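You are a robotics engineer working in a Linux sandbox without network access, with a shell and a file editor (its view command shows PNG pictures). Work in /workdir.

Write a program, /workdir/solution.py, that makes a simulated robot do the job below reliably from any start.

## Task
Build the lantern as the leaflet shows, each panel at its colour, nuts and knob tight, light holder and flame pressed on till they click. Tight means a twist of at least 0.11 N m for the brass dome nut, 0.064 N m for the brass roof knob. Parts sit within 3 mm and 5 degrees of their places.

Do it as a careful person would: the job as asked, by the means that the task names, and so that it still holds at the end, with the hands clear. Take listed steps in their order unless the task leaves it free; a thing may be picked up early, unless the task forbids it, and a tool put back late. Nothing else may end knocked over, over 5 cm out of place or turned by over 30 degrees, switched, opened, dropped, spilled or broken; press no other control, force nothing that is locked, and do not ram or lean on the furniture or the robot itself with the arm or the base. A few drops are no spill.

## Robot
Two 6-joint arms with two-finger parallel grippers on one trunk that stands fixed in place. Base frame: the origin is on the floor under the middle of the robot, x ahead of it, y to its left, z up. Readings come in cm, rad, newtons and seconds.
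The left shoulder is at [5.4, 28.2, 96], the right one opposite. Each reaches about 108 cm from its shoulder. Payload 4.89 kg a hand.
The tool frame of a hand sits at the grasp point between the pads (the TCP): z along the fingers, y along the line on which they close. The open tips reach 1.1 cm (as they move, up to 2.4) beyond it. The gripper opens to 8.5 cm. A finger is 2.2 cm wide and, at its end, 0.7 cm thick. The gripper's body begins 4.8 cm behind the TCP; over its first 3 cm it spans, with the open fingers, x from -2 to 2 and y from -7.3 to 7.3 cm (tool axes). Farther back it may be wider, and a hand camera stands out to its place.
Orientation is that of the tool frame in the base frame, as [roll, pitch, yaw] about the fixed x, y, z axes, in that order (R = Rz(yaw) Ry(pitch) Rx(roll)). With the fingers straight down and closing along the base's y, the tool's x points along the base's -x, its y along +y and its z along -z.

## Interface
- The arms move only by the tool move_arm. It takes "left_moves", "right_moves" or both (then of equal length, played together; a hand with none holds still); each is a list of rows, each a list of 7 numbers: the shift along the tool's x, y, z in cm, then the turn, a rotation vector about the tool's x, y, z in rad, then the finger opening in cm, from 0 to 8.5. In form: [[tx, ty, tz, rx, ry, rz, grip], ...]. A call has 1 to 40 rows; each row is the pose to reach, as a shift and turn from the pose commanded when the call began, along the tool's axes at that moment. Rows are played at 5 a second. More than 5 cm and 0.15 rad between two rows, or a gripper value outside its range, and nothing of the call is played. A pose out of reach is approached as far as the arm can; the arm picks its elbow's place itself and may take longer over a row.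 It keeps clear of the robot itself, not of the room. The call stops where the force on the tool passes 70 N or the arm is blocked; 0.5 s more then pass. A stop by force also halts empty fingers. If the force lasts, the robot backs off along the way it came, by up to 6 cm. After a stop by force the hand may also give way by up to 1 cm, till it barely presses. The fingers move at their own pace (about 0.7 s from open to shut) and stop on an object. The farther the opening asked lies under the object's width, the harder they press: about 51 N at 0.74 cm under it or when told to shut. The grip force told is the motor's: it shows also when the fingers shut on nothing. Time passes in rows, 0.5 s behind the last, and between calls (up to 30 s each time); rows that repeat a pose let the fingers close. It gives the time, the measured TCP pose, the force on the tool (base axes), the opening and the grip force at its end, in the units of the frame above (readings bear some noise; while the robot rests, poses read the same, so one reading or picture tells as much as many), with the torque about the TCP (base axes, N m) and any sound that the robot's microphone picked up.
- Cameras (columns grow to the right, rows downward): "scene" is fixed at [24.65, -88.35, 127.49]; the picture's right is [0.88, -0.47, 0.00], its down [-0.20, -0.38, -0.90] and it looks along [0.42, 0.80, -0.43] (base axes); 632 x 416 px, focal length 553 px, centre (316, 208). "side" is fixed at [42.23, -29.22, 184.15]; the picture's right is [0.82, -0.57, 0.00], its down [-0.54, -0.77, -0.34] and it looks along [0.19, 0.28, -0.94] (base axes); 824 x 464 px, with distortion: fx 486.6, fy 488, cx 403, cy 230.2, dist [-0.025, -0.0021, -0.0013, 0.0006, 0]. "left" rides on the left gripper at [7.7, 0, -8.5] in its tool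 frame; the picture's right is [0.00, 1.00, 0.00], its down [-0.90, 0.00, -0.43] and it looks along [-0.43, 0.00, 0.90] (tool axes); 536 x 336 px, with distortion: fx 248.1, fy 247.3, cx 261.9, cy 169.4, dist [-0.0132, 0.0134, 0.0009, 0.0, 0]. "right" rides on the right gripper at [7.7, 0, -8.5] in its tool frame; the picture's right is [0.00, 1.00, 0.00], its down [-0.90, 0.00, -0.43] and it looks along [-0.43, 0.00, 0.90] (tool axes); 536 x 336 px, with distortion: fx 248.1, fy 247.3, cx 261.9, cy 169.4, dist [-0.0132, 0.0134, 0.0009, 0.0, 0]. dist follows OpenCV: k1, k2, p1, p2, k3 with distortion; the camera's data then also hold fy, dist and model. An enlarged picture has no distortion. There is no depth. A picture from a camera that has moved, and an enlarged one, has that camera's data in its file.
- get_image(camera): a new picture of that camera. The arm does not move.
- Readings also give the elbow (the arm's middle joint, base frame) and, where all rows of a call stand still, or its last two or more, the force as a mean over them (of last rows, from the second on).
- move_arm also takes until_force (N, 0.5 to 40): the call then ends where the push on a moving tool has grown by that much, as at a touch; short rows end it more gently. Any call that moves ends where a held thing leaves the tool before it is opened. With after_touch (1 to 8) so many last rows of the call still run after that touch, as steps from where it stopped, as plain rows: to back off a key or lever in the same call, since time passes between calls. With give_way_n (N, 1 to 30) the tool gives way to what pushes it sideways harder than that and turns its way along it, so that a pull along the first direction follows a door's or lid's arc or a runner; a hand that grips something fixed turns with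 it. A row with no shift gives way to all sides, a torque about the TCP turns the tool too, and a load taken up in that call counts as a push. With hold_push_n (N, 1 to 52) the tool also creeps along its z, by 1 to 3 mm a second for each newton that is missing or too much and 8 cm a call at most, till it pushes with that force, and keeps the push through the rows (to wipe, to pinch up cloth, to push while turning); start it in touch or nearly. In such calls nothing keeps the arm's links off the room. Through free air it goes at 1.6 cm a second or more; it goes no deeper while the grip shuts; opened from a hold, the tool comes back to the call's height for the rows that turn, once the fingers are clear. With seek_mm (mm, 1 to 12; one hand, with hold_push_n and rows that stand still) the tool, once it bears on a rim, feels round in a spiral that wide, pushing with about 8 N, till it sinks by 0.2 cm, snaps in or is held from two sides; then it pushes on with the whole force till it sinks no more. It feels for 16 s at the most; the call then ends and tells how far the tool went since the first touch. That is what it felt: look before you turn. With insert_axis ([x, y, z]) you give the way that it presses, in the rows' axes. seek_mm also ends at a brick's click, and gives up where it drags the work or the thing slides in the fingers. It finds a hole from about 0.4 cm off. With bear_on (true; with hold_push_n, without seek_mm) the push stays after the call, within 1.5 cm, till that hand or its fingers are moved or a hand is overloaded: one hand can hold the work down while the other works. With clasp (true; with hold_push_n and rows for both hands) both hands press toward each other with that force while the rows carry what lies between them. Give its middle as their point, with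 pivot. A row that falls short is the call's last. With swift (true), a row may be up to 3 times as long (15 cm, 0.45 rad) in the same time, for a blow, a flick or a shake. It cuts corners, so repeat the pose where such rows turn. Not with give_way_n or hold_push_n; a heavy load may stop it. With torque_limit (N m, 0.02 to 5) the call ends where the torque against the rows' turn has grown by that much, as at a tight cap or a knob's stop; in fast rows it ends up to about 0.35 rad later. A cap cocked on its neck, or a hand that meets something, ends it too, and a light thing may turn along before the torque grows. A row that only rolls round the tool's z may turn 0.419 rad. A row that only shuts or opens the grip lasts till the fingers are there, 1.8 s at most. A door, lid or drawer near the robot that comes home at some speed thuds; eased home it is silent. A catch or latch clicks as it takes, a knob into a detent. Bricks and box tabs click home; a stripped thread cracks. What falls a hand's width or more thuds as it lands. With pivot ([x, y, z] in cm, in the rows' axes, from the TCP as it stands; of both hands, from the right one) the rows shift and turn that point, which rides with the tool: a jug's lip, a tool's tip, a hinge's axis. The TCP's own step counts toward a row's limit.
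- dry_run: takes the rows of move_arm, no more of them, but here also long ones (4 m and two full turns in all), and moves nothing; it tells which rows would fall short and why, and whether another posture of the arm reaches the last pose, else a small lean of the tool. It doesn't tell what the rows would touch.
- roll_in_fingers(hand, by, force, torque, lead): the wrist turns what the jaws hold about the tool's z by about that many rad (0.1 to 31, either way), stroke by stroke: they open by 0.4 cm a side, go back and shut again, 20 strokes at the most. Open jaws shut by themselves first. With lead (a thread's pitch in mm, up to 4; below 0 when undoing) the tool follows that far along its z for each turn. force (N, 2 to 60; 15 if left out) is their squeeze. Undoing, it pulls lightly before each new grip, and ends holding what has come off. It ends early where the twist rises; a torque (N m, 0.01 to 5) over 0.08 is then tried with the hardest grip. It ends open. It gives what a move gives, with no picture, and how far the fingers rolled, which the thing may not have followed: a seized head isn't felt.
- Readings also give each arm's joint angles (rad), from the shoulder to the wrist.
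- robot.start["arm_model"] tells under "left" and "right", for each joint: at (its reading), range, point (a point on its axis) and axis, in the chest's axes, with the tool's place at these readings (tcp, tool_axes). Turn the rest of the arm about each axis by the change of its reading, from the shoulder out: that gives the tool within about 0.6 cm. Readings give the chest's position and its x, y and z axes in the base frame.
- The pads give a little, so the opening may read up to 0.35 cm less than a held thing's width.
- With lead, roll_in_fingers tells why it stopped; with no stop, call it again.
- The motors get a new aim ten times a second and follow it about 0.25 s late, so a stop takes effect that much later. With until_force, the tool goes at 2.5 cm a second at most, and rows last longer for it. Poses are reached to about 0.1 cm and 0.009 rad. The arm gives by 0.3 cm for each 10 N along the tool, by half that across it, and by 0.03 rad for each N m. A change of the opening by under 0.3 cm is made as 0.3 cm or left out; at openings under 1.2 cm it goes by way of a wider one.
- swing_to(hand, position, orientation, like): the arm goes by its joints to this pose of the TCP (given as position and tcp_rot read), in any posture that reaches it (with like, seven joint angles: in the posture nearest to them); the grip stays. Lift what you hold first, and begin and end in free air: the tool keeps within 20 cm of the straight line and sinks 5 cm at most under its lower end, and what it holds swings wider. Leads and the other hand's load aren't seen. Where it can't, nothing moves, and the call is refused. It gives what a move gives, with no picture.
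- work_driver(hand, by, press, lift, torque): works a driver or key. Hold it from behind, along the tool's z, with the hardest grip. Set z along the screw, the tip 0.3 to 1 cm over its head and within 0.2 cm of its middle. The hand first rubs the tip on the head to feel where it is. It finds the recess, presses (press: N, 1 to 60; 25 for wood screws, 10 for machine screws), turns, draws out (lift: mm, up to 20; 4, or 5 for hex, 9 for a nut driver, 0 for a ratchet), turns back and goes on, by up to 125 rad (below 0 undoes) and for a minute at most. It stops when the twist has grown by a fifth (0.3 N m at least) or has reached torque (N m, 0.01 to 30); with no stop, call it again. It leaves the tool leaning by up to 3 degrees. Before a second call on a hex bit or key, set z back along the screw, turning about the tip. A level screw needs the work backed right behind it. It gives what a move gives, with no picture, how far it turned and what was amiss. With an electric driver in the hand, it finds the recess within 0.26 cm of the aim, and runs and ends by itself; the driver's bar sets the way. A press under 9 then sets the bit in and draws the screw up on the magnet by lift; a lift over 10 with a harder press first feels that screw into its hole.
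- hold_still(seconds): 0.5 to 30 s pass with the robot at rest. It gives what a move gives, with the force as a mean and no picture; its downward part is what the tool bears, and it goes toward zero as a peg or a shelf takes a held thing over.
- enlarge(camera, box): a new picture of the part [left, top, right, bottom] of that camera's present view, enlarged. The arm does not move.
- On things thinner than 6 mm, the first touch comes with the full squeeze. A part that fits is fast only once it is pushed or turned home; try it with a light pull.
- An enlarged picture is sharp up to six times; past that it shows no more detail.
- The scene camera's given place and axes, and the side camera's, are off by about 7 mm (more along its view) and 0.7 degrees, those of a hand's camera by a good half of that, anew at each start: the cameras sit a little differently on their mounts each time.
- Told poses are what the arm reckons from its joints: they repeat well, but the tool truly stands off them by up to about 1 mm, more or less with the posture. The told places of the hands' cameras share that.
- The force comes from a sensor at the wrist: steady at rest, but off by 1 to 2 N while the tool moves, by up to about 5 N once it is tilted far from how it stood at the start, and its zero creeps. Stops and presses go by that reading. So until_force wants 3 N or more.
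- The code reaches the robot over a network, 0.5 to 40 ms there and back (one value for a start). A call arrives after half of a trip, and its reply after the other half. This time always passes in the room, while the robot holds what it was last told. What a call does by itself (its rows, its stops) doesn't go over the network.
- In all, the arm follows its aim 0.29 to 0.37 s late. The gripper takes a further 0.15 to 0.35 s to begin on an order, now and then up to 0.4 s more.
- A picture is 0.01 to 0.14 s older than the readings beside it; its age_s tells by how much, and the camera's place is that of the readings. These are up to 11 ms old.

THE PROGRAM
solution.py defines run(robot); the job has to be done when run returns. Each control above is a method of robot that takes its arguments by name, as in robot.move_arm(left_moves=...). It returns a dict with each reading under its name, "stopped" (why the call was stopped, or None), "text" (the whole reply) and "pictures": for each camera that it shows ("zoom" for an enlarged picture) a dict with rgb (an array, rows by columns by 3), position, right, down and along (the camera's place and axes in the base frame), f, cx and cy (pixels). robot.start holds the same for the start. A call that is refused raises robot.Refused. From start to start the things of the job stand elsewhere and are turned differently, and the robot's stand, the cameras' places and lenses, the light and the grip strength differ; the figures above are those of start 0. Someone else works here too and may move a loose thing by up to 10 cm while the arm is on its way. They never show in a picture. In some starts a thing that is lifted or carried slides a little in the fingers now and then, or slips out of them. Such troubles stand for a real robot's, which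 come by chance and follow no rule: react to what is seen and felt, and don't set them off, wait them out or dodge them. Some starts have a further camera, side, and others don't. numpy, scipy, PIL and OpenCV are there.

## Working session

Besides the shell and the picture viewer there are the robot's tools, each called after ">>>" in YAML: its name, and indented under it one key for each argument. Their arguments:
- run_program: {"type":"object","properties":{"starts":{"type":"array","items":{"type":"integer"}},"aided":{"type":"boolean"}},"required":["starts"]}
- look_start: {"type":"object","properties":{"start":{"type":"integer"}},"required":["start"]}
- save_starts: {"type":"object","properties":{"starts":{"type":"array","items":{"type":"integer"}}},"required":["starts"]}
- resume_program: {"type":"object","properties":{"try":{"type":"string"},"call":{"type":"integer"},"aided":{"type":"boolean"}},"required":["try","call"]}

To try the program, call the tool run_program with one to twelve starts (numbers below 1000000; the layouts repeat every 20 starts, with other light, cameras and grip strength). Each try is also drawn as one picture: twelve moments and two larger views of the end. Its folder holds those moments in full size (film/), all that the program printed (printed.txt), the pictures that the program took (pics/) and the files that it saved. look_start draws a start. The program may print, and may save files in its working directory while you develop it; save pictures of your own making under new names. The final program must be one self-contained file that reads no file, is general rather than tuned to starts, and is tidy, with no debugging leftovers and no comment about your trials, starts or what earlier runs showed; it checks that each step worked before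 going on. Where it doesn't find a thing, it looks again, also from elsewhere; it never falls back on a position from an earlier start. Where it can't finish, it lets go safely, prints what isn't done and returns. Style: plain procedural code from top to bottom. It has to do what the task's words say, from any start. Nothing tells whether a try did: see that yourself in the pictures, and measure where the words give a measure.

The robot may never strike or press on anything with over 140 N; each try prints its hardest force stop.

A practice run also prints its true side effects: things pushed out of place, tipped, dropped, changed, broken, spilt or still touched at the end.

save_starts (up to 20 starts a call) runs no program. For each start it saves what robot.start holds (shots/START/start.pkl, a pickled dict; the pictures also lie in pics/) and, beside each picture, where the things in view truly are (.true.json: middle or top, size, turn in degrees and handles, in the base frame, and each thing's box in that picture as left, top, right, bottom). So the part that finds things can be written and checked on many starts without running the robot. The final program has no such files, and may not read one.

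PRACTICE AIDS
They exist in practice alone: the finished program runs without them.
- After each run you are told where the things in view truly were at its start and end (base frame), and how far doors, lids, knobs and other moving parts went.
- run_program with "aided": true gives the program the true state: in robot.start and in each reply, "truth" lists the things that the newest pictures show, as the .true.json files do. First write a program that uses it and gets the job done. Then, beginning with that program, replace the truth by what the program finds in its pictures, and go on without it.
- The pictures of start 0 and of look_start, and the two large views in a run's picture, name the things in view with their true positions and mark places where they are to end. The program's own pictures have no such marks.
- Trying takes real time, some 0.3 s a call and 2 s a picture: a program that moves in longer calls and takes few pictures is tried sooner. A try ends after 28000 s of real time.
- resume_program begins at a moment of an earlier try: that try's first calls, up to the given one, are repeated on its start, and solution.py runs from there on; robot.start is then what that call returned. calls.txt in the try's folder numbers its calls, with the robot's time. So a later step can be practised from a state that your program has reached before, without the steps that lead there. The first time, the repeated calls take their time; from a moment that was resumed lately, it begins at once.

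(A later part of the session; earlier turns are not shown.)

```bash
cd /workdir && cat src/handle.py
```

```text
# ---------------------------------------------------------------- getting about

BODY = [box((-5.4, 0), 3.0, (-11.7, -8.0)), box((0, 9.5), 1.7, (-11.3, -8.0)), box(3.8, 3.8, (-16.0, -10.0)),
        box(5.0, 5.0, (-30.0, -16.0))]  # the hand behind its knuckles, in tool axes
JOINT_RADIUS = 5.5
TABLE_SIDE = 60.0                       # the table's half-width
LOW = 5.0                               # a load this high over the trays clears all but the tall parts
OUTWARD = {'left': vec(0, 1, 0), 'right': vec(0, -1, 0)}


def hand_boxes(width):
    """Corners of boxes, in tool axes, that cover the hand at this opening; the two pads come first."""
    y, tip = width / 2, tip_reach(width)
    finger = box(1.15, (y, y + 0.9), (tip - 3.9, tip)), box(1.8, (y, y + 3.0), (-4.8, tip - 3.6))
    return np.array([piece * (1, side, 1) for piece in finger for side in (1, -1)] + [box(2.0, 6.5 + 0.1 * width, (-10.0, -4.8))] + BODY)


def filled(pieces):
    """Points all through the boxes round these pieces."""
    grids = [np.meshgrid(*[np.linspace(low, high, int((high - low) / 1.3) + 2) for low, high in zip(piece.min(0), piece.max(0))])
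             for piece in pieces]
    return np.concatenate([np.stack(grid, -1).reshape(-1, 3) for grid in grids])


def obstacles():
    """Points on the leaflet, the lantern and the tall loose parts."""
    leaflet = [S['leaflet'] + (z / 2, y, z) for y in range(-22, 23, 2) for z in range(0, 28, 2)]
    return np.concatenate([leaflet, apply(S['base'], filled(RIM + RODS + S['built'])), *S['things'].values()])


def box_gap(boxes, points):
    gaps = np.maximum(0, np.maximum(boxes.min(1)[:, None] - points, points - boxes.max(1)[:, None]))
    return float(np.sqrt((gaps ** 2).sum(2).min()))


def hand_gap(G, width, points):
    """How far a hand with its tool at G stays from these points."""
    return box_gap(hand_boxes(width), apply(inv(G), points))


def clearance(hand, G, width, points):
    """How far hand and wrist stay from these points, from what stands beside the table and, the pads apart, from its top."""
    joints = posture(hand, G)[3]
    beside = np.maximum(TABLE_SIDE - np.abs(joints[:, 1] - S['leaflet'][1]), joints[:, 2] - TABLE - 14).min()
    wrist = min(np.linalg.norm(points - joints[:, None], axis=2).min(), joints[:, 2].min() - TRAY, beside) - JOINT_RADIUS
    return min(hand_gap(G, width, points), wrist, apply(G, hand_boxes(width)[2:])[..., 2].min() - TRAY)


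def within_reach(hand, T):
    """T with the fingers tipped away from the shoulder as far as it takes to get there."""
    axis = np.cross(level(bearing(T[:3, 3] - S['shoulder', hand])), UP)
    tipped = [shifted(T, np.r_[0, 0, 0, a * axis]) for a in np.arange(0, 0.9, 0.05)]
    return next((M for M in tipped if posture(hand, M)[0] > 0.6), tipped[-1])


def skyline():
    return TABLE + max(piece[:, 2].max() for piece in RODS + S['built'])


def safe_height(hand, T):
    """The TCP height at which the hand, turned like T, and its load pass over everything."""
    lowest_point = (np.r_[hand_boxes(0.0), hand_boxes(8.5)] @ T[2, :3]).min() - 1.3
    if S['held', hand]:
        kind, H = S['held', hand]
        lowest_point = min(lowest_point, lowest(kind, T @ H) - T[2, 3] - 3.0)
    return skyline() - lowest_point


def above(hand, T, height=0.0):
    """A pose over T in which the hand and its load clear everything."""
    M = T
    for _ in range(2):
        height = max(T[2, 3], height, safe_height(hand, M))
        M = within_reach(hand, at_height(T, height))
    return M


def keep_low(hand, T):
    """Takes a load toward T close over the table, where it has not far to fall, while the way is clear. True if it gets there."""
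    (kind, H), start, tall, base = S['held', hand], S['aim', hand], obstacles(), S['base'][:3, 3]
    if lowest(kind, start @ H) > TRAY + LOW + 1.5:
        return False
    direct = norm((T[:3, 3] - base)[:2]) > 9 and lowest(kind, T @ H) < TRAY + LOW + 1.5
    stop = T[:3, 3] if direct else base + (-3, np.copysign(16.5, start[1, 3] - base[1]), 0)
    legs = [raised(G, TRAY + LOW - lowest(kind, G @ H)) for G in (start, frame(stop, start[:3, :3]), frame(stop, T[:3, :3]))]
    way = []
    for A, B in zip([legs[0]] + legs, legs):
        poses = between(hand, A, B, 1.5, 0.14)
        clear = [reachable(hand, G) and lowest(kind, G @ H) > TRAY + LOW - 2 and clearance(hand, G, opening(hand), tall) > 1.5
                 and box_gap(corners_of(kind)[None], apply(inv(G @ H), tall)) > 2.0 for G in poses]
        way += poses[:(clear + [False]).index(False)][-1:]
        if not all(clear):
            direct = False
            break
    if way:
        go(hand, *way)
    return direct


def travel(hand, T, grip=None, alone=True):
    """Up, across and down to T. Unless the hands are to meet, the other one gets out of the way first."""
    if alone:
        park(OTHER[hand])
    if not (S['held', hand] and keep_low(hand, T)):
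        start = S['aim', hand]
        height = max(safe_height(hand, M) for M in [start] + between(hand, start, T, 200, 0.3))
        if start[2, 3] < height - 0.2:
            go(hand, above(hand, start, height))
        go(hand, above(hand, T, height), grip=grip)
    if norm(S['aim', hand] - T) > 0.01:
        go(hand, T)


def park(hand):
    """Takes a hand to its own side; with a load it stays over the table."""
    place = S['leaflet'] - (14, 0, 0) + 34 * OUTWARD[hand] if S['held', hand] else vec(50, 0, 0) + 49 * OUTWARD[hand]
    home = within_reach(hand, at_height(down(place), 108))
    if norm(S['aim', hand] - home) > 0.5:
        travel(hand, home, alone=False)


def lower(hand, distance, limit=4.0, step=0.3, way=-UP):
    """Goes straight down, or along way, until something is felt. Returns how much of the distance is left."""
    goal = S['aim', hand][:3, 3] + distance * way
    for _ in range(int(np.ceil(distance / step / 40))):
        start = S['aim', hand]
        left = (goal - start[:3, 3]) @ way
        shifts = np.linspace(0, left, int(abs(left) / step) + 2)[1:41]
        if play(hand, [frame(d * way) @ start for d in shifts], until_force=limit)['stopped']:
            break
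    return float((goal - tcp(hand)[:3, 3]) @ way)


def settle(hand, T, tolerance=0.04):
    """Works off what the hand, or the foot of its load, is left beside where the pose T would have it, and a wide load's turn."""
    kind, H = S['held', hand] or (None, np.eye(4))
    for n in range(7):
        now, aim = tcp(hand), S['aim', hand]
        askew = kind and n < 3 and size_of(kind) * np.abs(rotvec(T[:3, :3] @ now[:3, :3].T) * (0.4, 0.4, 1)).max() > 0.06
        miss = (T - now if askew else (T - now) @ H)[:3, 3] * (1, 1, 0)
        if askew:
            S['aim', hand] = frame(aim[:3, 3], now[:3, :3])
        elif norm(miss) < tolerance:
            break
        there = frame(aim[:3, 3] + miss, (T if askew else aim)[:3, :3])
        play(hand, [raised(there, 0.2), there])


def ease(hand):
    """Lifts the hand until it no longer presses."""
    for _ in range(4):
        if force(hand)[2] > 2.5:
            play(hand, [raised(S['aim', hand], 0.03 * force(hand)[2])] * 2)
    S['aim', hand] = frame(tcp(hand)[:3, 3], S['aim', hand][:3, :3])


def set_fingers(hand, width):
    S['grip', hand] = min(8.5, width)
    play(hand, [S['aim', hand]] * 3)


def let_go(hand, spare=1.2):
    if S['held', hand]:
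        part_with(hand)
    set_fingers(hand, opening(hand) + spare)


# ---------------------------------------------------------------- looking for things

# Expected errors of a pose, and how far the edges are sought in each round when it is only roughly known.
FIRM, LOOSE, ASKEW = (0.3, 0.3, 0.15, 0.01, 0.01, 0.03), (0.6, 0.6, 0.5, 0.06, 0.06, 0.25), (0.6, 0.6, 0.6, 0.3, 0.3, 0.3)
COARSE = (0.8, 0.6, 0.4, 0.25, 0.15, 0.08, 0.05)
LOOK_ALIKES = ('flame', 'nut', 'knob')
# Where the hands look from: x and y from where the base stood, and the height.
LOOKOUTS = {'right': [(-8, -27, 104), (-17, -36, 106), (2, -32, 100), (-14, -6, 106), (-14, 20, 104), (-10, -52, 106)],
            'left': [(-13, 32, 110), (-20, 22, 110), (-4, 34, 104), (-18, 44, 108), (-12, 6, 106)]}
SPACES = {'right': [(-14, -30, 106), (-10, -48, 106), (-14, 4, 106)], 'left': [(-12, 6, 106), (-16, 20, 108)]}


def lookout(hand, place):
    return within_reach(hand, down(S['leaflet'] * (1, 1, 0) - (14.5, 0, 0) + place))


def lookouts(kind):
    """Hands and tool poses from which to survey the table, beginning where this part is laid out."""
    if 'leaflet' not in S:
        return [('right', down(p)) for p in ((62, -14, 110), (72, -20, 104), (58, -30, 112), (62, 0, 108))]
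    hands = ('left', 'right') if kind in ('post', *SIDES) else ('right', 'left')
    return [(hand, lookout(hand, place)) for hand in hands for place in LOOKOUTS[hand]]


def hand_for(p):
    """The hand that is to look closely at this place: the right one, unless the left gets there more easily."""
    slack = {hand: posture(hand, down(p + 8 * UP))[0] for hand in OTHER}
    return 'right' if slack['right'] > min(2.0, slack['left']) else 'left'


def alike(kind):
    return LOOK_ALIKES if kind in LOOK_ALIKES else (kind,)


def is_loose(kind, T):
    """False for parts of the lantern, drawings on the leaflet, places out of reach, and where nothing would bear a part."""
    if 'leaflet' not in S:
        return True
    p, high = middle(kind, T), lowest(kind, T) - TABLE
    if np.abs(apply(inv(S['base']), p)[:2]).max() < 7:
        borne = high > 1.3 or size_of(kind) > 5
    else:
        borne = -0.8 < high < 3.4 and abs(p[1] - S['leaflet'][1]) < TABLE_SIDE - 2
    on_leaflet = p[0] > S['leaflet'][0] + (3.5 if S['attempt'] else -1.0) and abs(p[1] - S['leaflet'][1]) < 22
    built = any(norm(p - middle(other, S['base'] @ P)) < 1.8 for other, P in S['done'] if other in alike(kind))
    return borne and not (on_leaflet or built) and posture(hand_for(p), down(p))[0] > -12


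def take_stock(view, kinds):
    """Notes where tall parts stand, as the hands have to keep clear of them."""
    for kind in kinds:
        found = detect(view, kind, STANDING[kind], on_level(view, view['centre'], GROUND), 24)
        for n, T in enumerate([T for score, T in found if score > (0.6 if kind == 'roof' else 0.45) and is_loose(kind, T)][:4 if kind == 'post' else 1]):
            S['things'][kind, n] = apply(T, filled([corners_of(kind)]))


def strike_off(kind, T):
    """Forgets where a part stood that is about to be taken; of a post, the pin that it stood on remains."""
    for (other, n), points in list(S['things'].items()):
        if other == kind and (kind != 'post' or norm(points.mean(0) - middle(kind, T)) < 2.5):
            del S['things'][kind, n]
            if kind == 'post':
                S['things']['pin', n] = vec(*points.mean(0)[:2], TRAY) + box(0.4, 0.4, (0, 2))


def survey(hand, T):
    """A wide view from this pose."""
    travel(hand, T, grip=None if S['held', hand] else 8.5)
    view = look(hand)
    S.setdefault(('grey', hand), table_grey([view]))
    if hand == 'right' and ('roof', 0) in S['things']:
        take_stock(view, ['roof'])
    return view


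def likely(view, kind, centre, radius, least):
    """The few poses round centre in which the view seems most to show the part. After trouble it may lie anyhow, also on the lantern."""
    fallen = (S['attempt'] > 0 or least < 0.4) and 'leaflet' in S
    rests = [T for group in (STANDING, LYING, FALLEN, ON_EDGE, PROPPED)[:5 if fallen else 2] for T in group.get(kind, [])]
    areas = [(vec(*centre[:2], GROUND), radius, 3)]
    if fallen and norm((S['base'][:3, 3] - centre)[:2]) < radius + 5:
        areas += [(apply(S['base'], z * UP), 4, 1) for z in (BASE_FLOOR, 4.2, FRAME_TOP)]
    found = []
    for place, reach, count in areas:
        hits = [(score - 0.1 * norm((middle(kind, T) - centre)[:2]) / radius, T)
                for score, T in detect(view, kind, rests, place, reach) if score > least and is_loose(kind, T)]
        found += sorted(hits, key=lambda hit: -hit[0])[:count]
    return [T for _, T in sorted(found, key=lambda hit: -hit[0])]


def spot(kind, least):
    """Yields likely poses of a loose part: first near where it was last, then wherever a hand's camera can see."""
    if S['last'] is not None:
        last, p = S['last'], middle(kind, S['last'])
        hand = hand_for(p)
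        if lowest(kind, last) < TRAY + 2.5:
            yield raised(last, (GROUND - lowest(kind, last)) * (norm((p - S['base'][:3, 3])[:2]) > 9))
        for yaw in (0.0, 1.6, -1.6):
            T = above(hand, down(p, bearing(p - S['shoulder', hand]) + yaw), skyline() + 9)
            yield from likely(survey(hand, T), kind, p, 13, least)
        yield last
    for hand, T in lookouts(kind):
        view = survey(hand, T)
        yield from likely(view, kind, on_level(view, view['centre'], GROUND), 26, least)


def identify(kind, guess, half, views):
    """The rest of the part, within half of the guess, that suits these views best. Returns how sure that is, and the pose."""
    floor, found = vec(*middle(kind, guess)[:2], lowest(kind, guess)), [(0.0, kind, guess)]
    for other in alike(kind):
        ways = [(FALLEN, LOOSE)] if kind in LOOK_ALIKES else [(rests, ASKEW) for rests in (STANDING, FALLEN, ON_EDGE, PROPPED)]
        for rests, spread in [(STANDING, LOOSE), (LYING, ASKEW)] + ways:
            for _, T in match(views, other, rests[other], floor, half)[:1 + (rests is PROPPED)] if other in rests else ():
                share, T = measure(other, T, views, spread, COARSE)
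                usual = (0.04 if kind in LOOK_ALIKES else 0.1) * (rests is STANDING and spread is LOOSE)
                found.append(((share + agreement(other, T, views) + usual) * (share > 0.25), other, T))
    quality, other, T = max(found, key=lambda f: f[0])
    if kind == 'post':
        T = turned_over(kind, T) if T[2, 2] < 0 else T
        T = measure(kind, by_notches(T, views), views, LOOSE)[1] if T[2, 2] > 0.85 else T
    if kind == 'roof' and T[2, 2] > 0.9 and not shows_stud(T, views):
        quality -= 0.5
    if kind == 'nut' and T[2, 2] > 0.9 and shows_bore(T, views):
        T = measure(kind, turned_over(kind, T), views, LOOSE)[1]
    if norm(T[:3, 2] - UP) * min(size_of(kind), 7) < (0.5 if kind in SIDES or kind in LOOK_ALIKES else 0.25):
        T = frame(middle(kind, T) - middle(kind, flatten(T))) @ flatten(T)
    return quality * (other == kind), by_strip(kind, T, views) if kind in SIDES and T[2, 2] < 0.97 else T


def examine(kind, guess, half):
    """Measures a part, which is within half of the guess, from close by. Returns how sure that is, its pose and the views."""
    p = middle(kind, guess)
    hand, views = hand_for(p), []
    for yaw in (QUARTER, 0.0):
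        travel(hand, above(hand, down(p, yaw)), grip=None if S['held', hand] else 8.5)
        views.append(look(hand, p, size_of(kind) + half))
    return *identify(kind, guess, half, views), views


def locate(kind):
    """Finds a loose part. Returns its pose and close views of it."""
< truncated lines 311-533 >
...d = hand_with_room([frame(t * shift) @ G for t in (0, 0.5, 1)], 2.0, tall)
            if hand:
                S['failed'].append(frame(shift) @ G)
                travel(hand, raised(G, 3.0), grip=2.0)
                push = max(1.0, 5 + force(hand)[2])
                if lower(hand, 3.8, 3.0, 0.25) < 1.6:
                    play(hand, [frame(t * shift) @ S['aim', hand] for t in np.linspace(-0.3, 1, 30).clip(0)], hold_push_n=push)
                    S['last'] = frame(shift) @ T
                return True
    return False


def nudge(kind, T):
    """Pushes a part that the fingers cannot get round aside with their tips, rather to where there is more room."""
    p, tall, options = middle(kind, T), obstacles(), []
    turns = bearing(S['base'][:3, 0]) + np.arange(24) * np.pi / 12
    for way in map(level, turns[::2]):
        behind = vec(*p[:2], lowest(kind, T) + 0.15) + (((apply(T, corners_of(kind)) - p) @ way).min() - 1.5) * way
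        space = box_gap(corners_of(kind)[None], apply(inv(T), tall - 2.5 * way))
        cost = sum(norm(apply(G, 2.4 * UP) - behind) < 1.5 for G in S['failed']) - min(space, 4) - 3 * way[0] * (p[0] < S['leaflet'][0] - 25)
        options += [(cost + abs(lean), tips_at(behind + 1.1 * abs(np.sin(lean)) * UP, yaw, lean, 0), way)
                    for yaw in turns for lean in (0, 0.4, -0.4, 0.8, -0.8)]
    for _, G, way in sorted(options, key=lambda option: option[0]):
        hand = hand_with_room([frame(d * way) @ G for d in (0, 0.8, 1.6)], 0.0, tall)
        if hand:
            S['failed'].append(G)
            travel(hand, raised(G, 3.0), grip=0.0)
            if lower(hand, 3.4, 3.0, 0.25) < 1.2:
                go(hand, raised(S['aim', hand], 0.1))
                lower(hand, 2.8, way=way)
            return True
    return False


def take(kind, T, views, goals):
    """Grips a part that was just measured, with whichever hand suits, and lifts it a little."""
    strike_off(kind, T)
    S['last'] = T
    choice, flat = choose_grip(kind, T, views, goals), kind in SIDES and abs(T[2, 0]) > 0.85
    shift = (choice is None or (len(S['failed']) + 1) % (3 if flat else 4) == 0) and not (kind in ('post', *SIDES) and T[2, 2] > 0.97)
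    if shift and (drag(kind, T, views) if flat else nudge(kind, T)) or choice is None:
        raise Trouble('the %s lies where no hand can take it' % kind)
    hand, T, G, width, gap = choice
    S['failed'].append(G)
    out, pads = way_out(G), apply(G, np.concatenate(hand_boxes(gap)[:2]))
    rest = 0.8 + (apply(T, corners_of(kind)) @ out).max() - (pads @ out).min()
    travel(hand, above(hand, frame(rest * out) @ G), grip=gap)
    S['around'] = [] if is_ready(hand, kind, inv(G) @ T, goals) or kind in SIDES else [(look(hand), middle(kind, T), (kind, T))]
    go(hand, frame(rest * out) @ G)
    sight = [look(hand, apply(G, (0, 0, 2)), min(size_of(kind), 5) + 1)]
    share, now = measure(kind, T, sight, FIRM)
    if share < 0.25 or norm(now[:3, 3] - T[:3, 3]) > 0.5:
        raise Trouble('the %s is no longer where it was seen' % kind)
    now = measure(kind, now, views + sight * 2, FIRM, (0.2, 0.15, 0.08, 0.05))[1]
    deeper = 0.45 if pads[:, 2].min() < lowest(kind, T) + 0.15 and kind != 'frame' else 0.0      # then the tips feel for the top
    T, G = (frame(middle(kind, now) - middle(kind, T)) @ M for M in (T, G))
    settle(hand, frame(rest * out) @ G, 0.06)
    short = lower(hand, (S['aim', hand] - G)[:3, 3] @ out + deeper, 3.0, 0.2 if deeper else 0.35, -out)
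    if short > deeper + max(0.0, lowest(kind, T) - pads[:, 2].min()) + min(0.15 + 0.15 * len(S['failed']), 0.7):
        raise Trouble('something is in the way of the fingers at the %s' % kind)
    if deeper or short > 0.15:
        go(hand, raised(S['aim', hand], 0.1))
    if width == PANEL_WIDTH:
        T, G = straddle(hand, kind, T)
    close_on(hand, kind, T, G, width)
    if lower(hand, 3.0, 4.0 if kind in LOOK_ALIKES else 25.0, 0.5, UP) > 1.5:
        let_go(hand)
        raise Trouble('the %s is stuck' % kind)
    S['failed'].pop()


def check_hold(hand, least=0.3):
    """Measures how the load sits in the fingers now; it may have slid down or tipped in them. Of a panel, only the edge would show."""
    kind, H = S['held', hand]
    if opening(hand) < S['width', hand] - 0.25 or is_slack(hand, kind):
        raise Trouble('the %s slipped out of the fingers' % part_with(hand))
    if kind in SIDES:
        return H
    view = look(hand, middle(kind, tcp(hand) @ H), size_of(kind) + 1.0, past_load=False)
    pivot = frame((0, 0, 1.5), rot([0, np.arctan2(-tcp(hand)[2, 0], -tcp(hand)[2, 2]), 0]))      # its z is the way that things slide

    def refit(slide, tip, spread, reaches, bonus):
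        def sits(x):
            return pivot @ shifted(frame(slide * UP, rot([0, tip, 0])), x) @ inv(pivot) @ H

        x, share = fit(MODELS[kind], lambda x, view: inv(eye(view)) @ view['tool'] @ sits(x), spread, [view], reaches)
        return share + bonus, share, sits(x * (1, 0, 1, 1, 1, 1))      # the pads keep it centred

    slides = np.arange(0, min(3.0, size_of(kind)), 0.7)
    tries = [refit(0, 0, (0.005, 0.15, 0.04, 0.005, 0.012, 0.02), COARSE[3:], 0.12)]
    if tries[0][1] < 0.75:
        tries += [refit(slide, 0, (0.005, 0.15, 0.5, 0.005, 0.012, 0.02), COARSE[1:], 0) for slide in slides]
    if max(share for _, share, _ in tries) < 0.4:
        tries += [refit(slide, tip, (0.05, 0.15, 0.5, 0.005, 0.15, 0.02), COARSE[1:], -0.1) for slide in slides[::2] for tip in (0, 0.15, -0.15)]
    _, share, now = max(tries, key=lambda t: t[0])
    if share < least:
        raise Trouble('the %s does not sit in the fingers as it should' % kind)
    S['held', hand] = kind, now if share > 0.3 else H
    return S['held', hand][1]


def bring(hand, T, least=0.3):
    """Lowers the load to 2.5 over the pose T, looking how it sits. Returns the tool pose that would put it at T."""
    go(hand, raised(T @ inv(check_hold(hand, least)), 2.5))
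    G = T @ inv(check_hold(hand, least))
    go(hand, raised(G, 2.5))
    return G


def ways_to_set_down(kind, H):
    """Costs and orientations of the tool that stand the load up, or else lay it down with its head to the robot."""
    angle = np.arctan2(H[0, 2], -H[2, 2])
    upright, flat = (np.clip(a, -MOST_LEAN, MOST_LEAN) for a in (-angle, np.copysign(QUARTER, angle) - angle))
    leans = [(0.0, -angle)] * int(abs(angle) < MOST_LEAN or kind == 'post') + [(4.0, flat), (7.0, flat / 2)]
    if kind in SIDE_GRIPS and MOST_LEAN < abs(angle) < MOST_LEAN + SIDE_GRIPS[kind][2] + 0.12:
        leans.append((0.3, upright))
    if abs(H[1, 2]) > 0.9:              # held by its ends
        leans = [(4.0, 0.0)]
    turns = [(cost, down((0, 0, 0), yaw, lean)) for cost, lean in leans for yaw in np.arange(-np.pi, np.pi, np.pi / 10)]
    return [(cost + (G @ H)[0, 2] * (cost > 1) + 0.1 * abs(bearing(-G[:3, 0])), G) for cost, G in turns]


def open_spaces(hand):
    """Yields wide views, with a point to begin at and the part that is gone from them: first the one from over where the load lay."""
    if S['around']:
        yield S['around'].pop()
    for place in SPACES[hand]:
        yield survey(hand, lookout(hand, place)), lookout(hand, place)[:3, 3], None


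def free_place(hand):
    """A pose in which the load rests on a bare piece of top, back from the table's edge, that the right hand can get at."""
    (kind, H), tall, best = S['held', hand], obstacles(), (np.inf, None)
    ways = ways_to_set_down(kind, H)
    for view, point, gone in open_spaces(hand):
        centre = vec(*point[:2], TRAY)
        distance = room(view, centre, 30, gone)
        spots = ground(centre, 16, 1.0, TRAY).reshape(-1, 3)
        spots = spots[(spots[:, 0] > S['leaflet'][0] - 30.5) & (distance(spots) > 1.0)]
        options = []
        for cost, G in ways if len(spots) else ():
            G = frame(-vec(*middle(kind, G @ H)[:2], lowest(kind, G @ H))) @ G
            load, body = apply(G @ H, filled([corners_of(kind)])), apply(G, filled(hand_boxes(opening(hand) + 1.2)))
            if apply(G, hand_boxes(opening(hand) + 1.2)[2:])[..., 2].min() < 0:
                continue
            bare = np.min([distance(spots + (*xy, 0)) - margin for points, margin in ((load, 3.5), (body[body[:, 2] < 3.5], 0.8))
                           for xy in np.unique(np.round(points[:, :2]), axis=0)], 0)
            costs = cost + 1.5 * np.maximum(0, -bare) - 0.2 * np.minimum(bare, 2) + 0.02 * np.linalg.norm(spots - centre, axis=1) \
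                + 0.06 * np.maximum(0, S['leaflet'][0] - 23 - spots[:, 0])
            options += [(c, frame(p) @ G, p) for c, p in zip(costs, spots)]
        for cost, G, p in sorted(options, key=lambda option: option[0]):
            if cost > best[0]:
                break
            if reachable(hand, G, raised(G, 10), spare=1.0) and reachable('right', down(p + 11 * UP), spare=2.5) and \
                    np.linalg.norm((tall - p)[:, :2], axis=1).min() > 5 and clearance(hand, raised(G, 1), opening(hand) + 1.2, tall) > 1.0:
                best = cost, G @ H
        if best[0] < 1.5 + min(cost for cost, _ in ways):
            break
    if best[1] is None:
        raise Trouble('there is no free place to put the %s' % kind)
    return best[1]


def set_down(hand):
    """Puts the load on a free place, upright if the grip allows."""
    kind = S['held', hand][0]
    check_hold(hand, 0)
    T = free_place(hand)
    travel(hand, raised(T @ inv(S['held', hand][1]), LOW))
    bring(hand, T, 0)
    lower(hand, 5.0, 3.0, 0.25)
    let_go(hand)
    go(hand, raised(S['aim', hand] @ frame((0, 0, -5.0 if kind == 'post' else -3.5)), 0.5))


def meeting(giver, goals):
    """Where the other hand can take over a panel. Returns the panel's pose, the grip on it and tool poses to see its faces from."""
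    (kind, H), taker, tall = S['held', giver], OTHER[giver], obstacles()
    giving = apply(inv(H), filled(hand_boxes(opening(giver) + 0.5)))
    grips = sorted(((cost + detour(taker, kind, inv(G), 0.3, goals) + sum(norm(G - other) < 1.0 for other in S['failed']), G)
                    for cost, G in face_grips() if hand_gap(G, 2.4, giving) > 0.3), key=lambda grip: grip[0])
    swings = [np.zeros(3)] + [a * level(b) for a in (0.3, 0.6, 0.9) for b in np.arange(8) * np.pi / 4]
    places = [(0.03 * back + 0.04 * up, vec(S['leaflet'][0] - back, S['base'][1, 3] + 14.5, skyline() + up)) for back in (19, 23, 27) for up in (2, 5, 9)]
    options = []
    for cost, grip in grips[:4]:
        for swing in swings:
            for yaw in np.arange(12) * np.pi / 6:
                P = frame(R=rot(swing)) @ down((0, 0, 0), yaw) @ inv(grip)
                gives, takes = (P @ inv(H))[:3, 2], (P @ grip)[:3, 2]
                strain = 1.5 * norm(swing) + 2 * max(0, gives[2] + 0.4) + (gives - takes) @ OUTWARD[giver] - 0.3 * gives[0]
                options += [(cost + strain + extra, frame(p - middle(kind, P)) @ P, grip) for extra, p in places]
    for _, P, grip in sorted(options, key=lambda option: option[0]):
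        own, G = [P @ inv(H) @ frame((0, 0, -d)) for d in (0, 10)], P @ grip
        if not (reachable(giver, *own, spare=1.0) and reachable(taker, G, G @ frame((0, 0, -7)), spare=1.0)):
            continue
        other = apply(P, giving)
        sights = [V for V in (G @ frame((0, 0, -7), rz(a)) for a in (QUARTER, -QUARTER))
                  if V[:3, 0] @ own[0][:3, 2] > -0.5 and reachable(taker, V) and abs(posture(taker, V)[2] - posture(taker, G)[2]) < 2
                  and clearance(taker, V, 2.4, other) > 1.5]
        if sights and min(clearance(giver, M, opening(giver), tall) for M in own) > 2 and min(clearance(taker, M, 2.4, tall) for M in [G] + sights) > 2:
            return P, grip, sights
    raise Trouble('the hands cannot meet to pass the %s panel' % kind)


def hand_over(giver, goals, anyway=True):
    """Shows a panel to the other hand, which takes it over unless it may as well stay where it is."""
    kind, H, taker = S['held', giver][0], check_hold(giver), OTHER[giver]
    T, grip, sights = meeting(giver, goals)
    near = T @ grip @ frame((0, 0, -7))
    aside = frame(22 * OUTWARD[taker]) @ near
    S['failed'].append(grip)
    travel(giver, T @ inv(H))
    travel(taker, aside, grip=2.4, alone=False)
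    T, views = tcp(giver) @ check_hold(giver), []
    try:
        go(taker, near)
        for V in sights + [near]:
            go(taker, V)
            views.append(look(taker, middle(kind, T), 7.5))
            views[-1]['fingers'] += [apply(inv(eye(views[-1])) @ tcp(giver), piece) for piece in finger_shapes(opening(giver))]
        pads = frame(apply(tcp(giver), (0, 0, 1.5)), tcp(giver)[:3, :3])
        for tips in ((0,), (0.2, -0.2, 0.4, -0.4)):
            guesses = [raised(pads @ frame(R=rot([0, tip, 0])) @ inv(pads) @ T, -slide) for tip in tips for slide in (0, 1, 2, 3)]
            share, P = max((measure(kind, guess, views, ASKEW, COARSE) for guess in guesses), key=lambda m: m[0])
            if share > 0.6:
                break
        if share < 0.35:
            raise Trouble('the %s panel is not in the %s hand as it should be' % (kind, giver))
        righted = by_strip(kind, P, views)
        S['held', giver] = kind, inv(tcp(giver)) @ righted
        if righted is not P or is_ready(giver, *S['held', giver], goals) and not anyway:
            S['failed'].pop()
            return
        if hand_gap(P @ grip, 2.4, apply(tcp(giver), filled(hand_boxes(opening(giver))))) < 0.1:
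            raise Trouble('the %s panel has slid in the fingers' % kind)
        go(taker, P @ grip @ frame((0, 0, -5.5)))
        if lower(taker, 5.5, way=(P @ grip)[:3, 2]) > 1.0:
            raise Trouble('something is in the way of the fingers at the %s panel' % kind)
        close_on(taker, kind, P, P @ grip, 0.3)
        S['failed'].pop()
        let_go(giver, 2.0)
        if S['width', giver] > 7:       # the jaws open no wider, so the panel is drawn out of them lengthwise
            lower(taker, 8.0, 30.0, 0.5, P[:3, 2] * np.sign(grip[2, 3] - PANEL_HEIGHT / 2))
    finally:
        if S['held', taker]:
            go(giver, S['aim', giver] @ frame((0, 0, -10)))
            park(giver)
        else:
            set_fingers(taker, 2.4)
            go(taker, near, aside)


def carrier():
    return next((hand for hand in OTHER if S['held', hand]), None)


def fetch(kind, goals):
    """Gets a part into a hand so that it can be brought to one of the goals. After trouble it is looked at, or now and then gripped anew."""
    anew = carrier() and (S['attempt'] % 3 == 0 or kind in SIDES)
    for _ in range(8):
        hand = carrier()
        if not hand:
            take(kind, *locate(kind), goals)
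        elif is_ready(hand, *S['held', hand], goals) and not anew:
            return
        elif kind in SIDES:
            hand_over(hand, goals, S['attempt'] % 3 == 0)
        else:
            set_down(hand)
        anew = False
    raise Trouble('the %s does not come to sit right in the hand' % kind)
```

```bash
cd /workdir && sed -n 300,540p src/handle.py
```

```text
    """Measures a part, which is within half of the guess, from close by. Returns how sure that is, its pose and the views."""
    p = middle(kind, guess)
    hand, views = hand_for(p), []
    for yaw in (QUARTER, 0.0):
        travel(hand, above(hand, down(p, yaw)), grip=None if S['held', hand] else 8.5)
        views.append(look(hand, p, size_of(kind) + half))
    return *identify(kind, guess, half, views), views


def locate(kind):
    """Finds a loose part. Returns its pose and close views of it."""
    for least, enough in ((0.45, 0.9), (0.32, 0.75)):
        tried, best = [], (enough, None, None)
        for guess in spot(kind, least):
            if all(norm(middle(kind, guess) - p) > 1.0 for p in tried):
                tried.append(middle(kind, guess))
                quality, T, views = examine(kind, guess, max(2.2, 0.6 * size_of(kind)))
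                quality -= 0.1 * sum(norm(G[:3, 3] - middle(kind, T)) < size_of(kind) + 3 for G in S['failed'][1:])
                if quality > best[0] and is_loose(kind, T):
                    best = quality, T, views
                if best[0] > 1.1:
                    break
        if best[1] is not None:
            return best[1:]
    raise Trouble('the %s is not to be found' % kind)


def calibrate(hand, kind, floor=None):
    """Finds how the hand's camera really sits, from views all round of one part, which may stand at a known height. Returns its pose."""
    for guess in spot(kind, 0.4):
        target = middle(kind, guess)
        ahead = bearing(target - S['shoulder', hand])
        views = []
        for yaw, lean in ((1.5, 0), (1.2, 0.4), (0, 0.45), (-1.2, 0.4), (-1.5, 0), (0, 0)):
            T = down(target, ahead + yaw, lean)
            T[:3, 3] -= T[:3, 2] * (safe_height(hand, T) + 0.5 - target[2]) / np.cos(lean)
            travel(hand, within_reach(hand, T))
            views.append(look(hand, target, size_of(kind) + 0.5))
        matches = match(views[-1:], kind, STANDING[kind], vec(*target[:2], guess[2, 3]), 2.0)
        start = at_height(matches[0][1] if matches else guess, floor or GROUND)
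        x, share = fit(MODELS[kind], lambda x, view: inv(view['told'] @ shifted(np.eye(4), x)) @ shifted(start, np.r_[x[6:9], 0, 0, x[9]]),
                       [0.4] * 3 + [0.01] * 3 + [1.0, 1.0, 0.002 if floor else 0.4, 0.15], views, (1.4, 1.2, 1.0, 0.8, 0.6, 0.4, 0.25, 0.15, 0.1, 0.06))
        if share > 0.5:
            S['fix', hand] = shifted(np.eye(4), x)
            return shifted(start, np.r_[x[6:9], 0, 0, x[9]])
    raise Trouble('the %s is not to be found' % kind)


# ---------------------------------------------------------------- choosing a grip

# Where a standing part is gripped: its width there, and the height of the fingertips over its foot.
GRIPS = {'holder': (4.5, 0.3), 'light': (3.8, 1.0), 'flame': (1.28, 0.3), 'post': (2.2, 7.8), 'frame': (3.81, -0.2),
         'nut': (1.75, 0.3), 'roof': (2.36, 2.9), 'knob': (2.2, 0.6)}
# A part on its side: its width, how far from its foot it is gripped, and the tilt from which it rights itself when stood up.
SIDE_GRIPS = {'flame': (1.28, 0.8, 0.2), 'nut': (1.75, 1.1, 0.25), 'knob': (2.2, 1.7, 0.05), 'light': (3.8, 1.4, 0.5),
              'post': (2.2, 9.5, 0.0), 'roof': (7.38, 0.9, 0.7)}
# A panel by its faces: the lean of the fingers in its plane, and how far aside and how high their tips are.
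FACE_GRIPS = [(0, 0, 7.9), (0.3, -1.2, 8.0), (0.6, -2.3, 8.1), (0, 1.8, 9.0), (0, 0, 9.8), (1.05, 2.0, 5.5), (0.9, 2.0, 5.5), (1.2, 2.0, 5.5),
              (QUARTER, 2.0, 5.0), (2.1, 2.0, 4.5), (2.6, 1.5, 3.6), (np.pi, 0, 4.0), (np.pi, 0, 2.2), (0.6, 1.5, 8.0)]
BESIDE_PANEL = np.concatenate([filled([box(1.1, (3.9, 6.1), (0, POST_HEIGHT)), box(0.3, (4.7, 5.3), (0, ROD_TOP - BASE_FLOOR))]) * (1, side, 1)
                               for side in (1, -1)])                    # its posts and their rods, in a panel's frame
MOST_LEAN = 1.05                        # beyond this the hand's body would touch the table
PANEL_WIDTH = 8.6                       # a little more than the jaws open by themselves


def tips_at(p, yaw, lean, width):
    """The tool pose that puts the middle of the fingertips at p."""
    return down(p, yaw, lean) @ frame((0, 0, -tip_reach(width)))


def face_grips():
    """Costs and tool poses, in a panel's frame, of the grips on its faces."""
    return [(0.08 * n, tips_at((0, -side * y, z), camera * side * QUARTER, camera * lean, 0.3))
            for n, (lean, y, z) in enumerate(FACE_GRIPS) for side in ((1, -1) if y else (1,)) for camera in (1, -1)]


def edge_grips(kind, T):
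    """Costs and tool poses that put one fingertip on the top beside a flat panel, and the other just over it."""
    floor, grips = TABLE if lowest(kind, T) < TABLE + 3 else lowest(kind, T), []
    for side, along in ((side, along) for side in (1, -1) for along in (0, -3, 3)):
        near, far = (apply(T, (0, side * y, PANEL_HEIGHT / 2 + along)) for y in (PANEL_WIDTH / 2, -PANEL_WIDTH / 2))
        across, tilt = level(bearing(far - near)), np.arcsin(np.clip((far[2] + 0.65 - floor) / 8.5, 0.08, 0.6))
        R = rot(tilt * np.cross(across, UP))
        centre = vec(*near[:2], floor) - 0.5 * across + R @ (4.25 * across)
        grips += [(2 * tilt + 0.3 * abs(near[2] - floor) + 0.1 * abs(along), frame(centre, R) @ tips_at((0, 0, 0), bearing(across) + a, 0, 8.5))
                  for a in (QUARTER, -QUARTER)]
    return grips


def rubbing(T, G):
    """Tool poses that rub the lower fingertip along the top against the flat panel at T, and lay the other one down beyond it."""
    side = np.sign(G[2, 1])
    across, tilt = level(bearing(side * G[:3, 1])), np.arcsin(abs(G[2, 1]))
    tip = frame(apply(G, (0, -4.25 * side, tip_reach(8.5))))
    along = apply(inv(T), tip[:3, 3])[2]
    near, far = sorted((apply(T, (0, y, along)) - tip[:3, 3] for y in (PANEL_WIDTH / 2, -PANEL_WIDTH / 2)), key=across.dot)
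    way, turn = 0.7 + max(0.0, near[2]) * np.tan(tilt), 0.02 + tilt - np.arcsin(np.clip(far[2] - 0.3, 0, 5) / 8.5)
    return [shifted(tip, np.r_[(way + 0.8 * t) * across, turn * np.clip(1.6 * t - 0.5, 0, 1) * np.cross(UP, across)]) @ inv(tip) @ G
            for t in np.linspace(0, 1, 26)]


def side_grips(kind, T, yaw):
    """Ways to grip a part that has fallen with its foot toward yaw: leaning over its head to stand it up, or else just to move it."""
    (width, along, slack), tilt = SIDE_GRIPS[kind], float(np.arccos(np.clip(T[2, 2], -1, 1)))
    P = frame(R=rz(yaw + np.pi) @ rot([0, tilt, 0]))
    P = frame(middle(kind, T) - middle(kind, P)) @ P
    best, p = np.clip(tilt - MOST_LEAN - slack, 0, 0.6), apply(P, along * UP)
    p[2] = max(lowest(kind, P) + 0.12, p[2] - 1.8)
    small = kind in LOOK_ALIKES and tilt < 2.8
    leans = [(lean, camera) for lean in {best, 0.0, 0.35, -0.35, 0.7, -0.6, 0.9, -0.9} for camera in (1, -1)]
    grips = [(2 * abs(skew) + 0.2 * abs(lean - best) + 1.2 * (tilt - lean > MOST_LEAN + slack + 0.01 or camera < 0 and kind != 'post'), P,
              tips_at(p + 1.1 * abs(np.sin(lean)) * UP, yaw + skew + np.pi * (camera < 0), camera * lean, width), width)
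             for lean, camera in leans for skew in (0, 0.15, -0.15) + (0.4, -0.4, 0.7, -0.7) * small]
    length, p = np.ptp(corners_of(kind)[:, 2]), vec(*middle(kind, P)[:2], p[2])
    return grips + [(2.2 + 0.3 * abs(lean), P, tips_at(p + 1.1 * abs(np.sin(lean)) * UP, yaw + camera * QUARTER, lean, length), length)
                    for lean, camera in leans if small]                 # by its ends


def ways_to_grip(kind, T):
    """The ways to close the fingers on a part at rest: (cost, the part's pose, the tool's pose, the width gripped)."""
    if kind in SIDES:
        by_faces = [(cost, T, T @ G, 0.3) for cost, G in face_grips()] if abs(T[2, 0]) < 0.92 else []
        return by_faces + [(cost + 2, T, G, PANEL_WIDTH) for cost, G in edge_grips(kind, T) if abs(T[2, 0]) > 0.85]
    if T[2, 2] < 0.85 and kind in SIDE_GRIPS:
        ends = [T, turned_over(kind, T)] if kind == 'post' and T[2, 2] < 0.15 else [T]
        return [grip for P in ends for turn in (np.arange(12) * np.pi / 6 if P[2, 2] < -0.97 else [0])
                for grip in side_grips(kind, P, bearing(-P[:3, 2]) + turn)]
    width, height = GRIPS[kind]
    if kind == 'frame':
        return [(0.0, T, T @ tips_at(5.1 * level(a) + height * UP, a + b, 0, width), width) for a in SIDES.values() for b in (QUARTER, -QUARTER)]
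    yaws = SIDES.values() if kind in ('post', 'roof') else np.arange(24) * np.pi / 12
    return [(abs(lean), T, T @ tips_at((height + 0.9 * abs(lean)) * UP, a, lean, width), width) for a in yaws for lean in (0, 0.4, -0.4, 0.75, -0.75)]


def is_ready(hand, kind, H, goals):
    """Whether a part that sits in this hand at H can be brought straight to one of the goals. The left hand sets only panels."""
    if kind in SIDES:
        suits = H[2, 2] < -0.8 and hand_gap(inv(H), 1.5, BESIDE_PANEL) > 0.1
    else:
        slid = kind in LOOK_ALIKES and apply(inv(H), tip_reach(1.5) * UP)[2] > GRIPS[kind][1] + 0.6
        suits = hand == 'right' and H[2, 2] < -0.95 and not slid
    return suits and any(reachable(hand, raised(T @ inv(H), 2.5)) for T in goals)


def detour(hand, kind, H, width, goals):
    """The cost of the handling that is still needed with a part that sits in this hand at H."""
    if is_ready(hand, kind, H, goals):
        return 0.1 * min(abs(posture(hand, T @ inv(H))[2]) for T in goals)
    if kind in SIDES:
        giving = apply(inv(H), filled(hand_boxes(width)))
        return 1.5 if hand == 'left' and all(hand_gap(G, 2.4, giving) > 0.3 for _, G in face_grips()[:2]) else 3.5
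    return 1.5 + 0.3 * (hand == 'left')


def way_out(G):
    """The direction from which the fingers come: from above, unless they close aslant."""
    return UP if abs(G[2, 1]) < 0.05 else -G[:3, 2]


def choose_grip(kind, T, views, goals):
    """The grip that leaves most room and least work. Returns the hand, the part's pose, the tool's, the width and the opening, or None."""
    floor, tall = lowest(kind, T), obstacles()
    rooms = [room(view, vec(*middle(kind, T)[:2], floor + 0.6), size_of(kind) + 4, (kind, T)) for view in views]
    options = [(cost + detour(hand, kind, inv(G) @ P, width, goals) + 0.05 * abs(posture(hand, G)[2]) + 0.5 * max(0, G[:3, 2] @ OUTWARD[hand])
                + sum(norm(G - other) < 1.0 for other in S['failed']), hand, P, G, width)
               for cost, P, G, width in ways_to_grip(kind, T) for hand in OTHER if G[2, 2] < 0.05 and reachable(hand, G, frame(3 * way_out(G)) @ G)]
    least, best = np.inf, None
    for cost, hand, P, G, width in sorted(options, key=lambda option: option[0]):
        for spare in (1.4, 0.7) if cost < least else ():
            gap = min(8.5, width + spare)
            lows = [G] + (rubbing(P, G)[-1:] if width == PANEL_WIDTH else [])
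            free = min(clearance(hand, frame(d * way_out(G)) @ M, gap, tall) for M in lows for d in (0, 3, 7, 11))
            tips = np.concatenate([apply(M, filled(hand_boxes(gap)[:2])) for M in lows])
            tips = tips[tips[:, 2] < floor + 1.8]
            bare = np.mean([np.clip(distance(tips).min(), -0.7, 0.7) for distance in rooms]) if len(tips) else 0.7
            total = cost + 0.4 * (1.4 - spare) + 0.7 - bare + 1.5 * max(0, 0.8 - free) + 2.0 * (bare < 0.05 and len(S['failed']) > 0)
            if total < least and (free > 0.3 and bare > -0.25 * len(S['failed']) if width == PANEL_WIDTH else free > 0.05):
                least, best = total, (hand, P, G, width, gap)
    return best


# ---------------------------------------------------------------- taking, handing over and putting down

def is_slack(hand, kind):
    """Whether the fingers press on nothing. The tea light is held too gently to tell."""
    return kind != 'light' and S['now'][hand + '_gripper_force'] < 2.0


def close_on(hand, kind, T, G, width):
    """Shuts the fingers on the part at T. The hand is near G, and the pads draw the part in line with them."""
    for squeeze in (8.2, 7.9, 7.6) if width == PANEL_WIDTH else [width - 0.14 if kind == 'light' else 0.0]:      # the tea light's shell is thin
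        set_fingers(hand, squeeze)
        if S['now'][hand + '_gripper_force'] > 15:
            break
    if abs(opening(hand) - width) > (0.8 if width == PANEL_WIDTH else 0.27) or is_slack(hand, kind):
        raise Trouble('the fingers did not close on the %s' % kind)
    miss, H, tips = inv(tcp(hand)) @ G, inv(G) @ T, frame(tip_reach(width) * UP)
    if abs(H[1, 2]) < 0.9:
        H = tips @ frame(R=rot(np.arcsin(H[1, 2]) * unit(np.cross((0, 1, 0), H[:3, 2])))) @ inv(tips) @ H
    S['held', hand] = kind, frame(miss[:3, 3] * (1, 0, 1), rot(rotvec(miss[:3, :3]) * (0, 1, 0))) @ H
    S['width', hand] = opening(hand)


def straddle(hand, kind, T):
    """Gets the fingers round a flat panel's edges; pressing on the top spreads them. Returns the poses of the panel and the tool."""
    poses = rubbing(T, S['aim', hand])
    go(hand, poses[0], step=0.2)
    play(hand, poses[:1] * 8 + poses, hold_push_n=16 + force(hand)[2])
    G = tcp(hand)
    across = level(bearing(G[:3, 1]))
    return frame(((apply(G, tip_reach(8.5) * UP) - middle(kind, T)) @ across) * across) @ T, G


def hand_with_room(path, width, tall):
    """A hand that can follow these tool poses, coming down to the first and going up from the last, or None."""
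    poses = path + [raised(G, d) for G in (path[0], path[-1]) for d in (4, 8, 12)]
    return next((hand for hand in ('right', 'left') if reachable(hand, *poses) and all(clearance(hand, G, width, tall) > 0.05 for G in poses)), None)


def drag(kind, T, views):
    """Draws a flat panel under the fingertips over bare top, toward the open table in front of the lantern."""
    p, tall, body = middle(kind, T), obstacles(), apply(T, filled([corners_of(kind)]))
    rooms = [room(view, p, 22, (kind, T)) for view in views + [look(views[0]['camera'])]]
    turns, options = bearing(S['base'][:3, 0]) + np.arange(24) * np.pi / 12, []
    for shift in (d * level(a) for a in turns for d in (3.5, 7)):
        covered = [np.mean(np.max([distance(body + t * shift) for distance in rooms], 0) < 0.5) for t in (0.3, 0.7, 1.15)]
        cost = 10 * sum(covered) + max(0, 10 - np.linalg.norm(tall - p - shift - 7 * UP, axis=1).min()) \
            + 0.15 * norm(np.abs(p + shift - S['leaflet'] + (26.5, 0, 0))[:2] - (0, 13)) + max(0, S['leaflet'][0] - 28 - p[0] - shift[0])
        for q in apply(T, [(0, y, z) for y in (-2.8, 0, 2.8) for z in (2, 6, 10)]):
            tried = sum(norm(apply(G, 2.4 * UP) - q - shift) < 2.5 for G in S['failed'])
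            options.append((cost + tried + 0.3 * norm(q - p - 3 * unit(shift)) + 0.7 * (q[2] - p[2]), q + 0.15 * UP, shift))
    for _, q, shift in sorted(options, key=lambda option: option[0])[:60]:
        for G in (tips_at(q + 1.1 * abs(np.sin(lean)) * UP, yaw, lean, 2.0) for lean in (0, 0.4, -0.4) for yaw in turns[::3]):
            hand = hand_with_room([frame(t * shift) @ G for t in (0, 0.5, 1)], 2.0, tall)
            if hand:
                S['failed'].append(frame(shift) @ G)
                travel(hand, raised(G, 3.0), grip=2.0)
                push = max(1.0, 5 + force(hand)[2])
                if lower(hand, 3.8, 3.0, 0.25) < 1.6:
                    play(hand, [frame(t * shift) @ S['aim', hand] for t in np.linspace(-0.3, 1, 30).clip(0)], hold_push_n=push)
                    S['last'] = frame(shift) @ T
```

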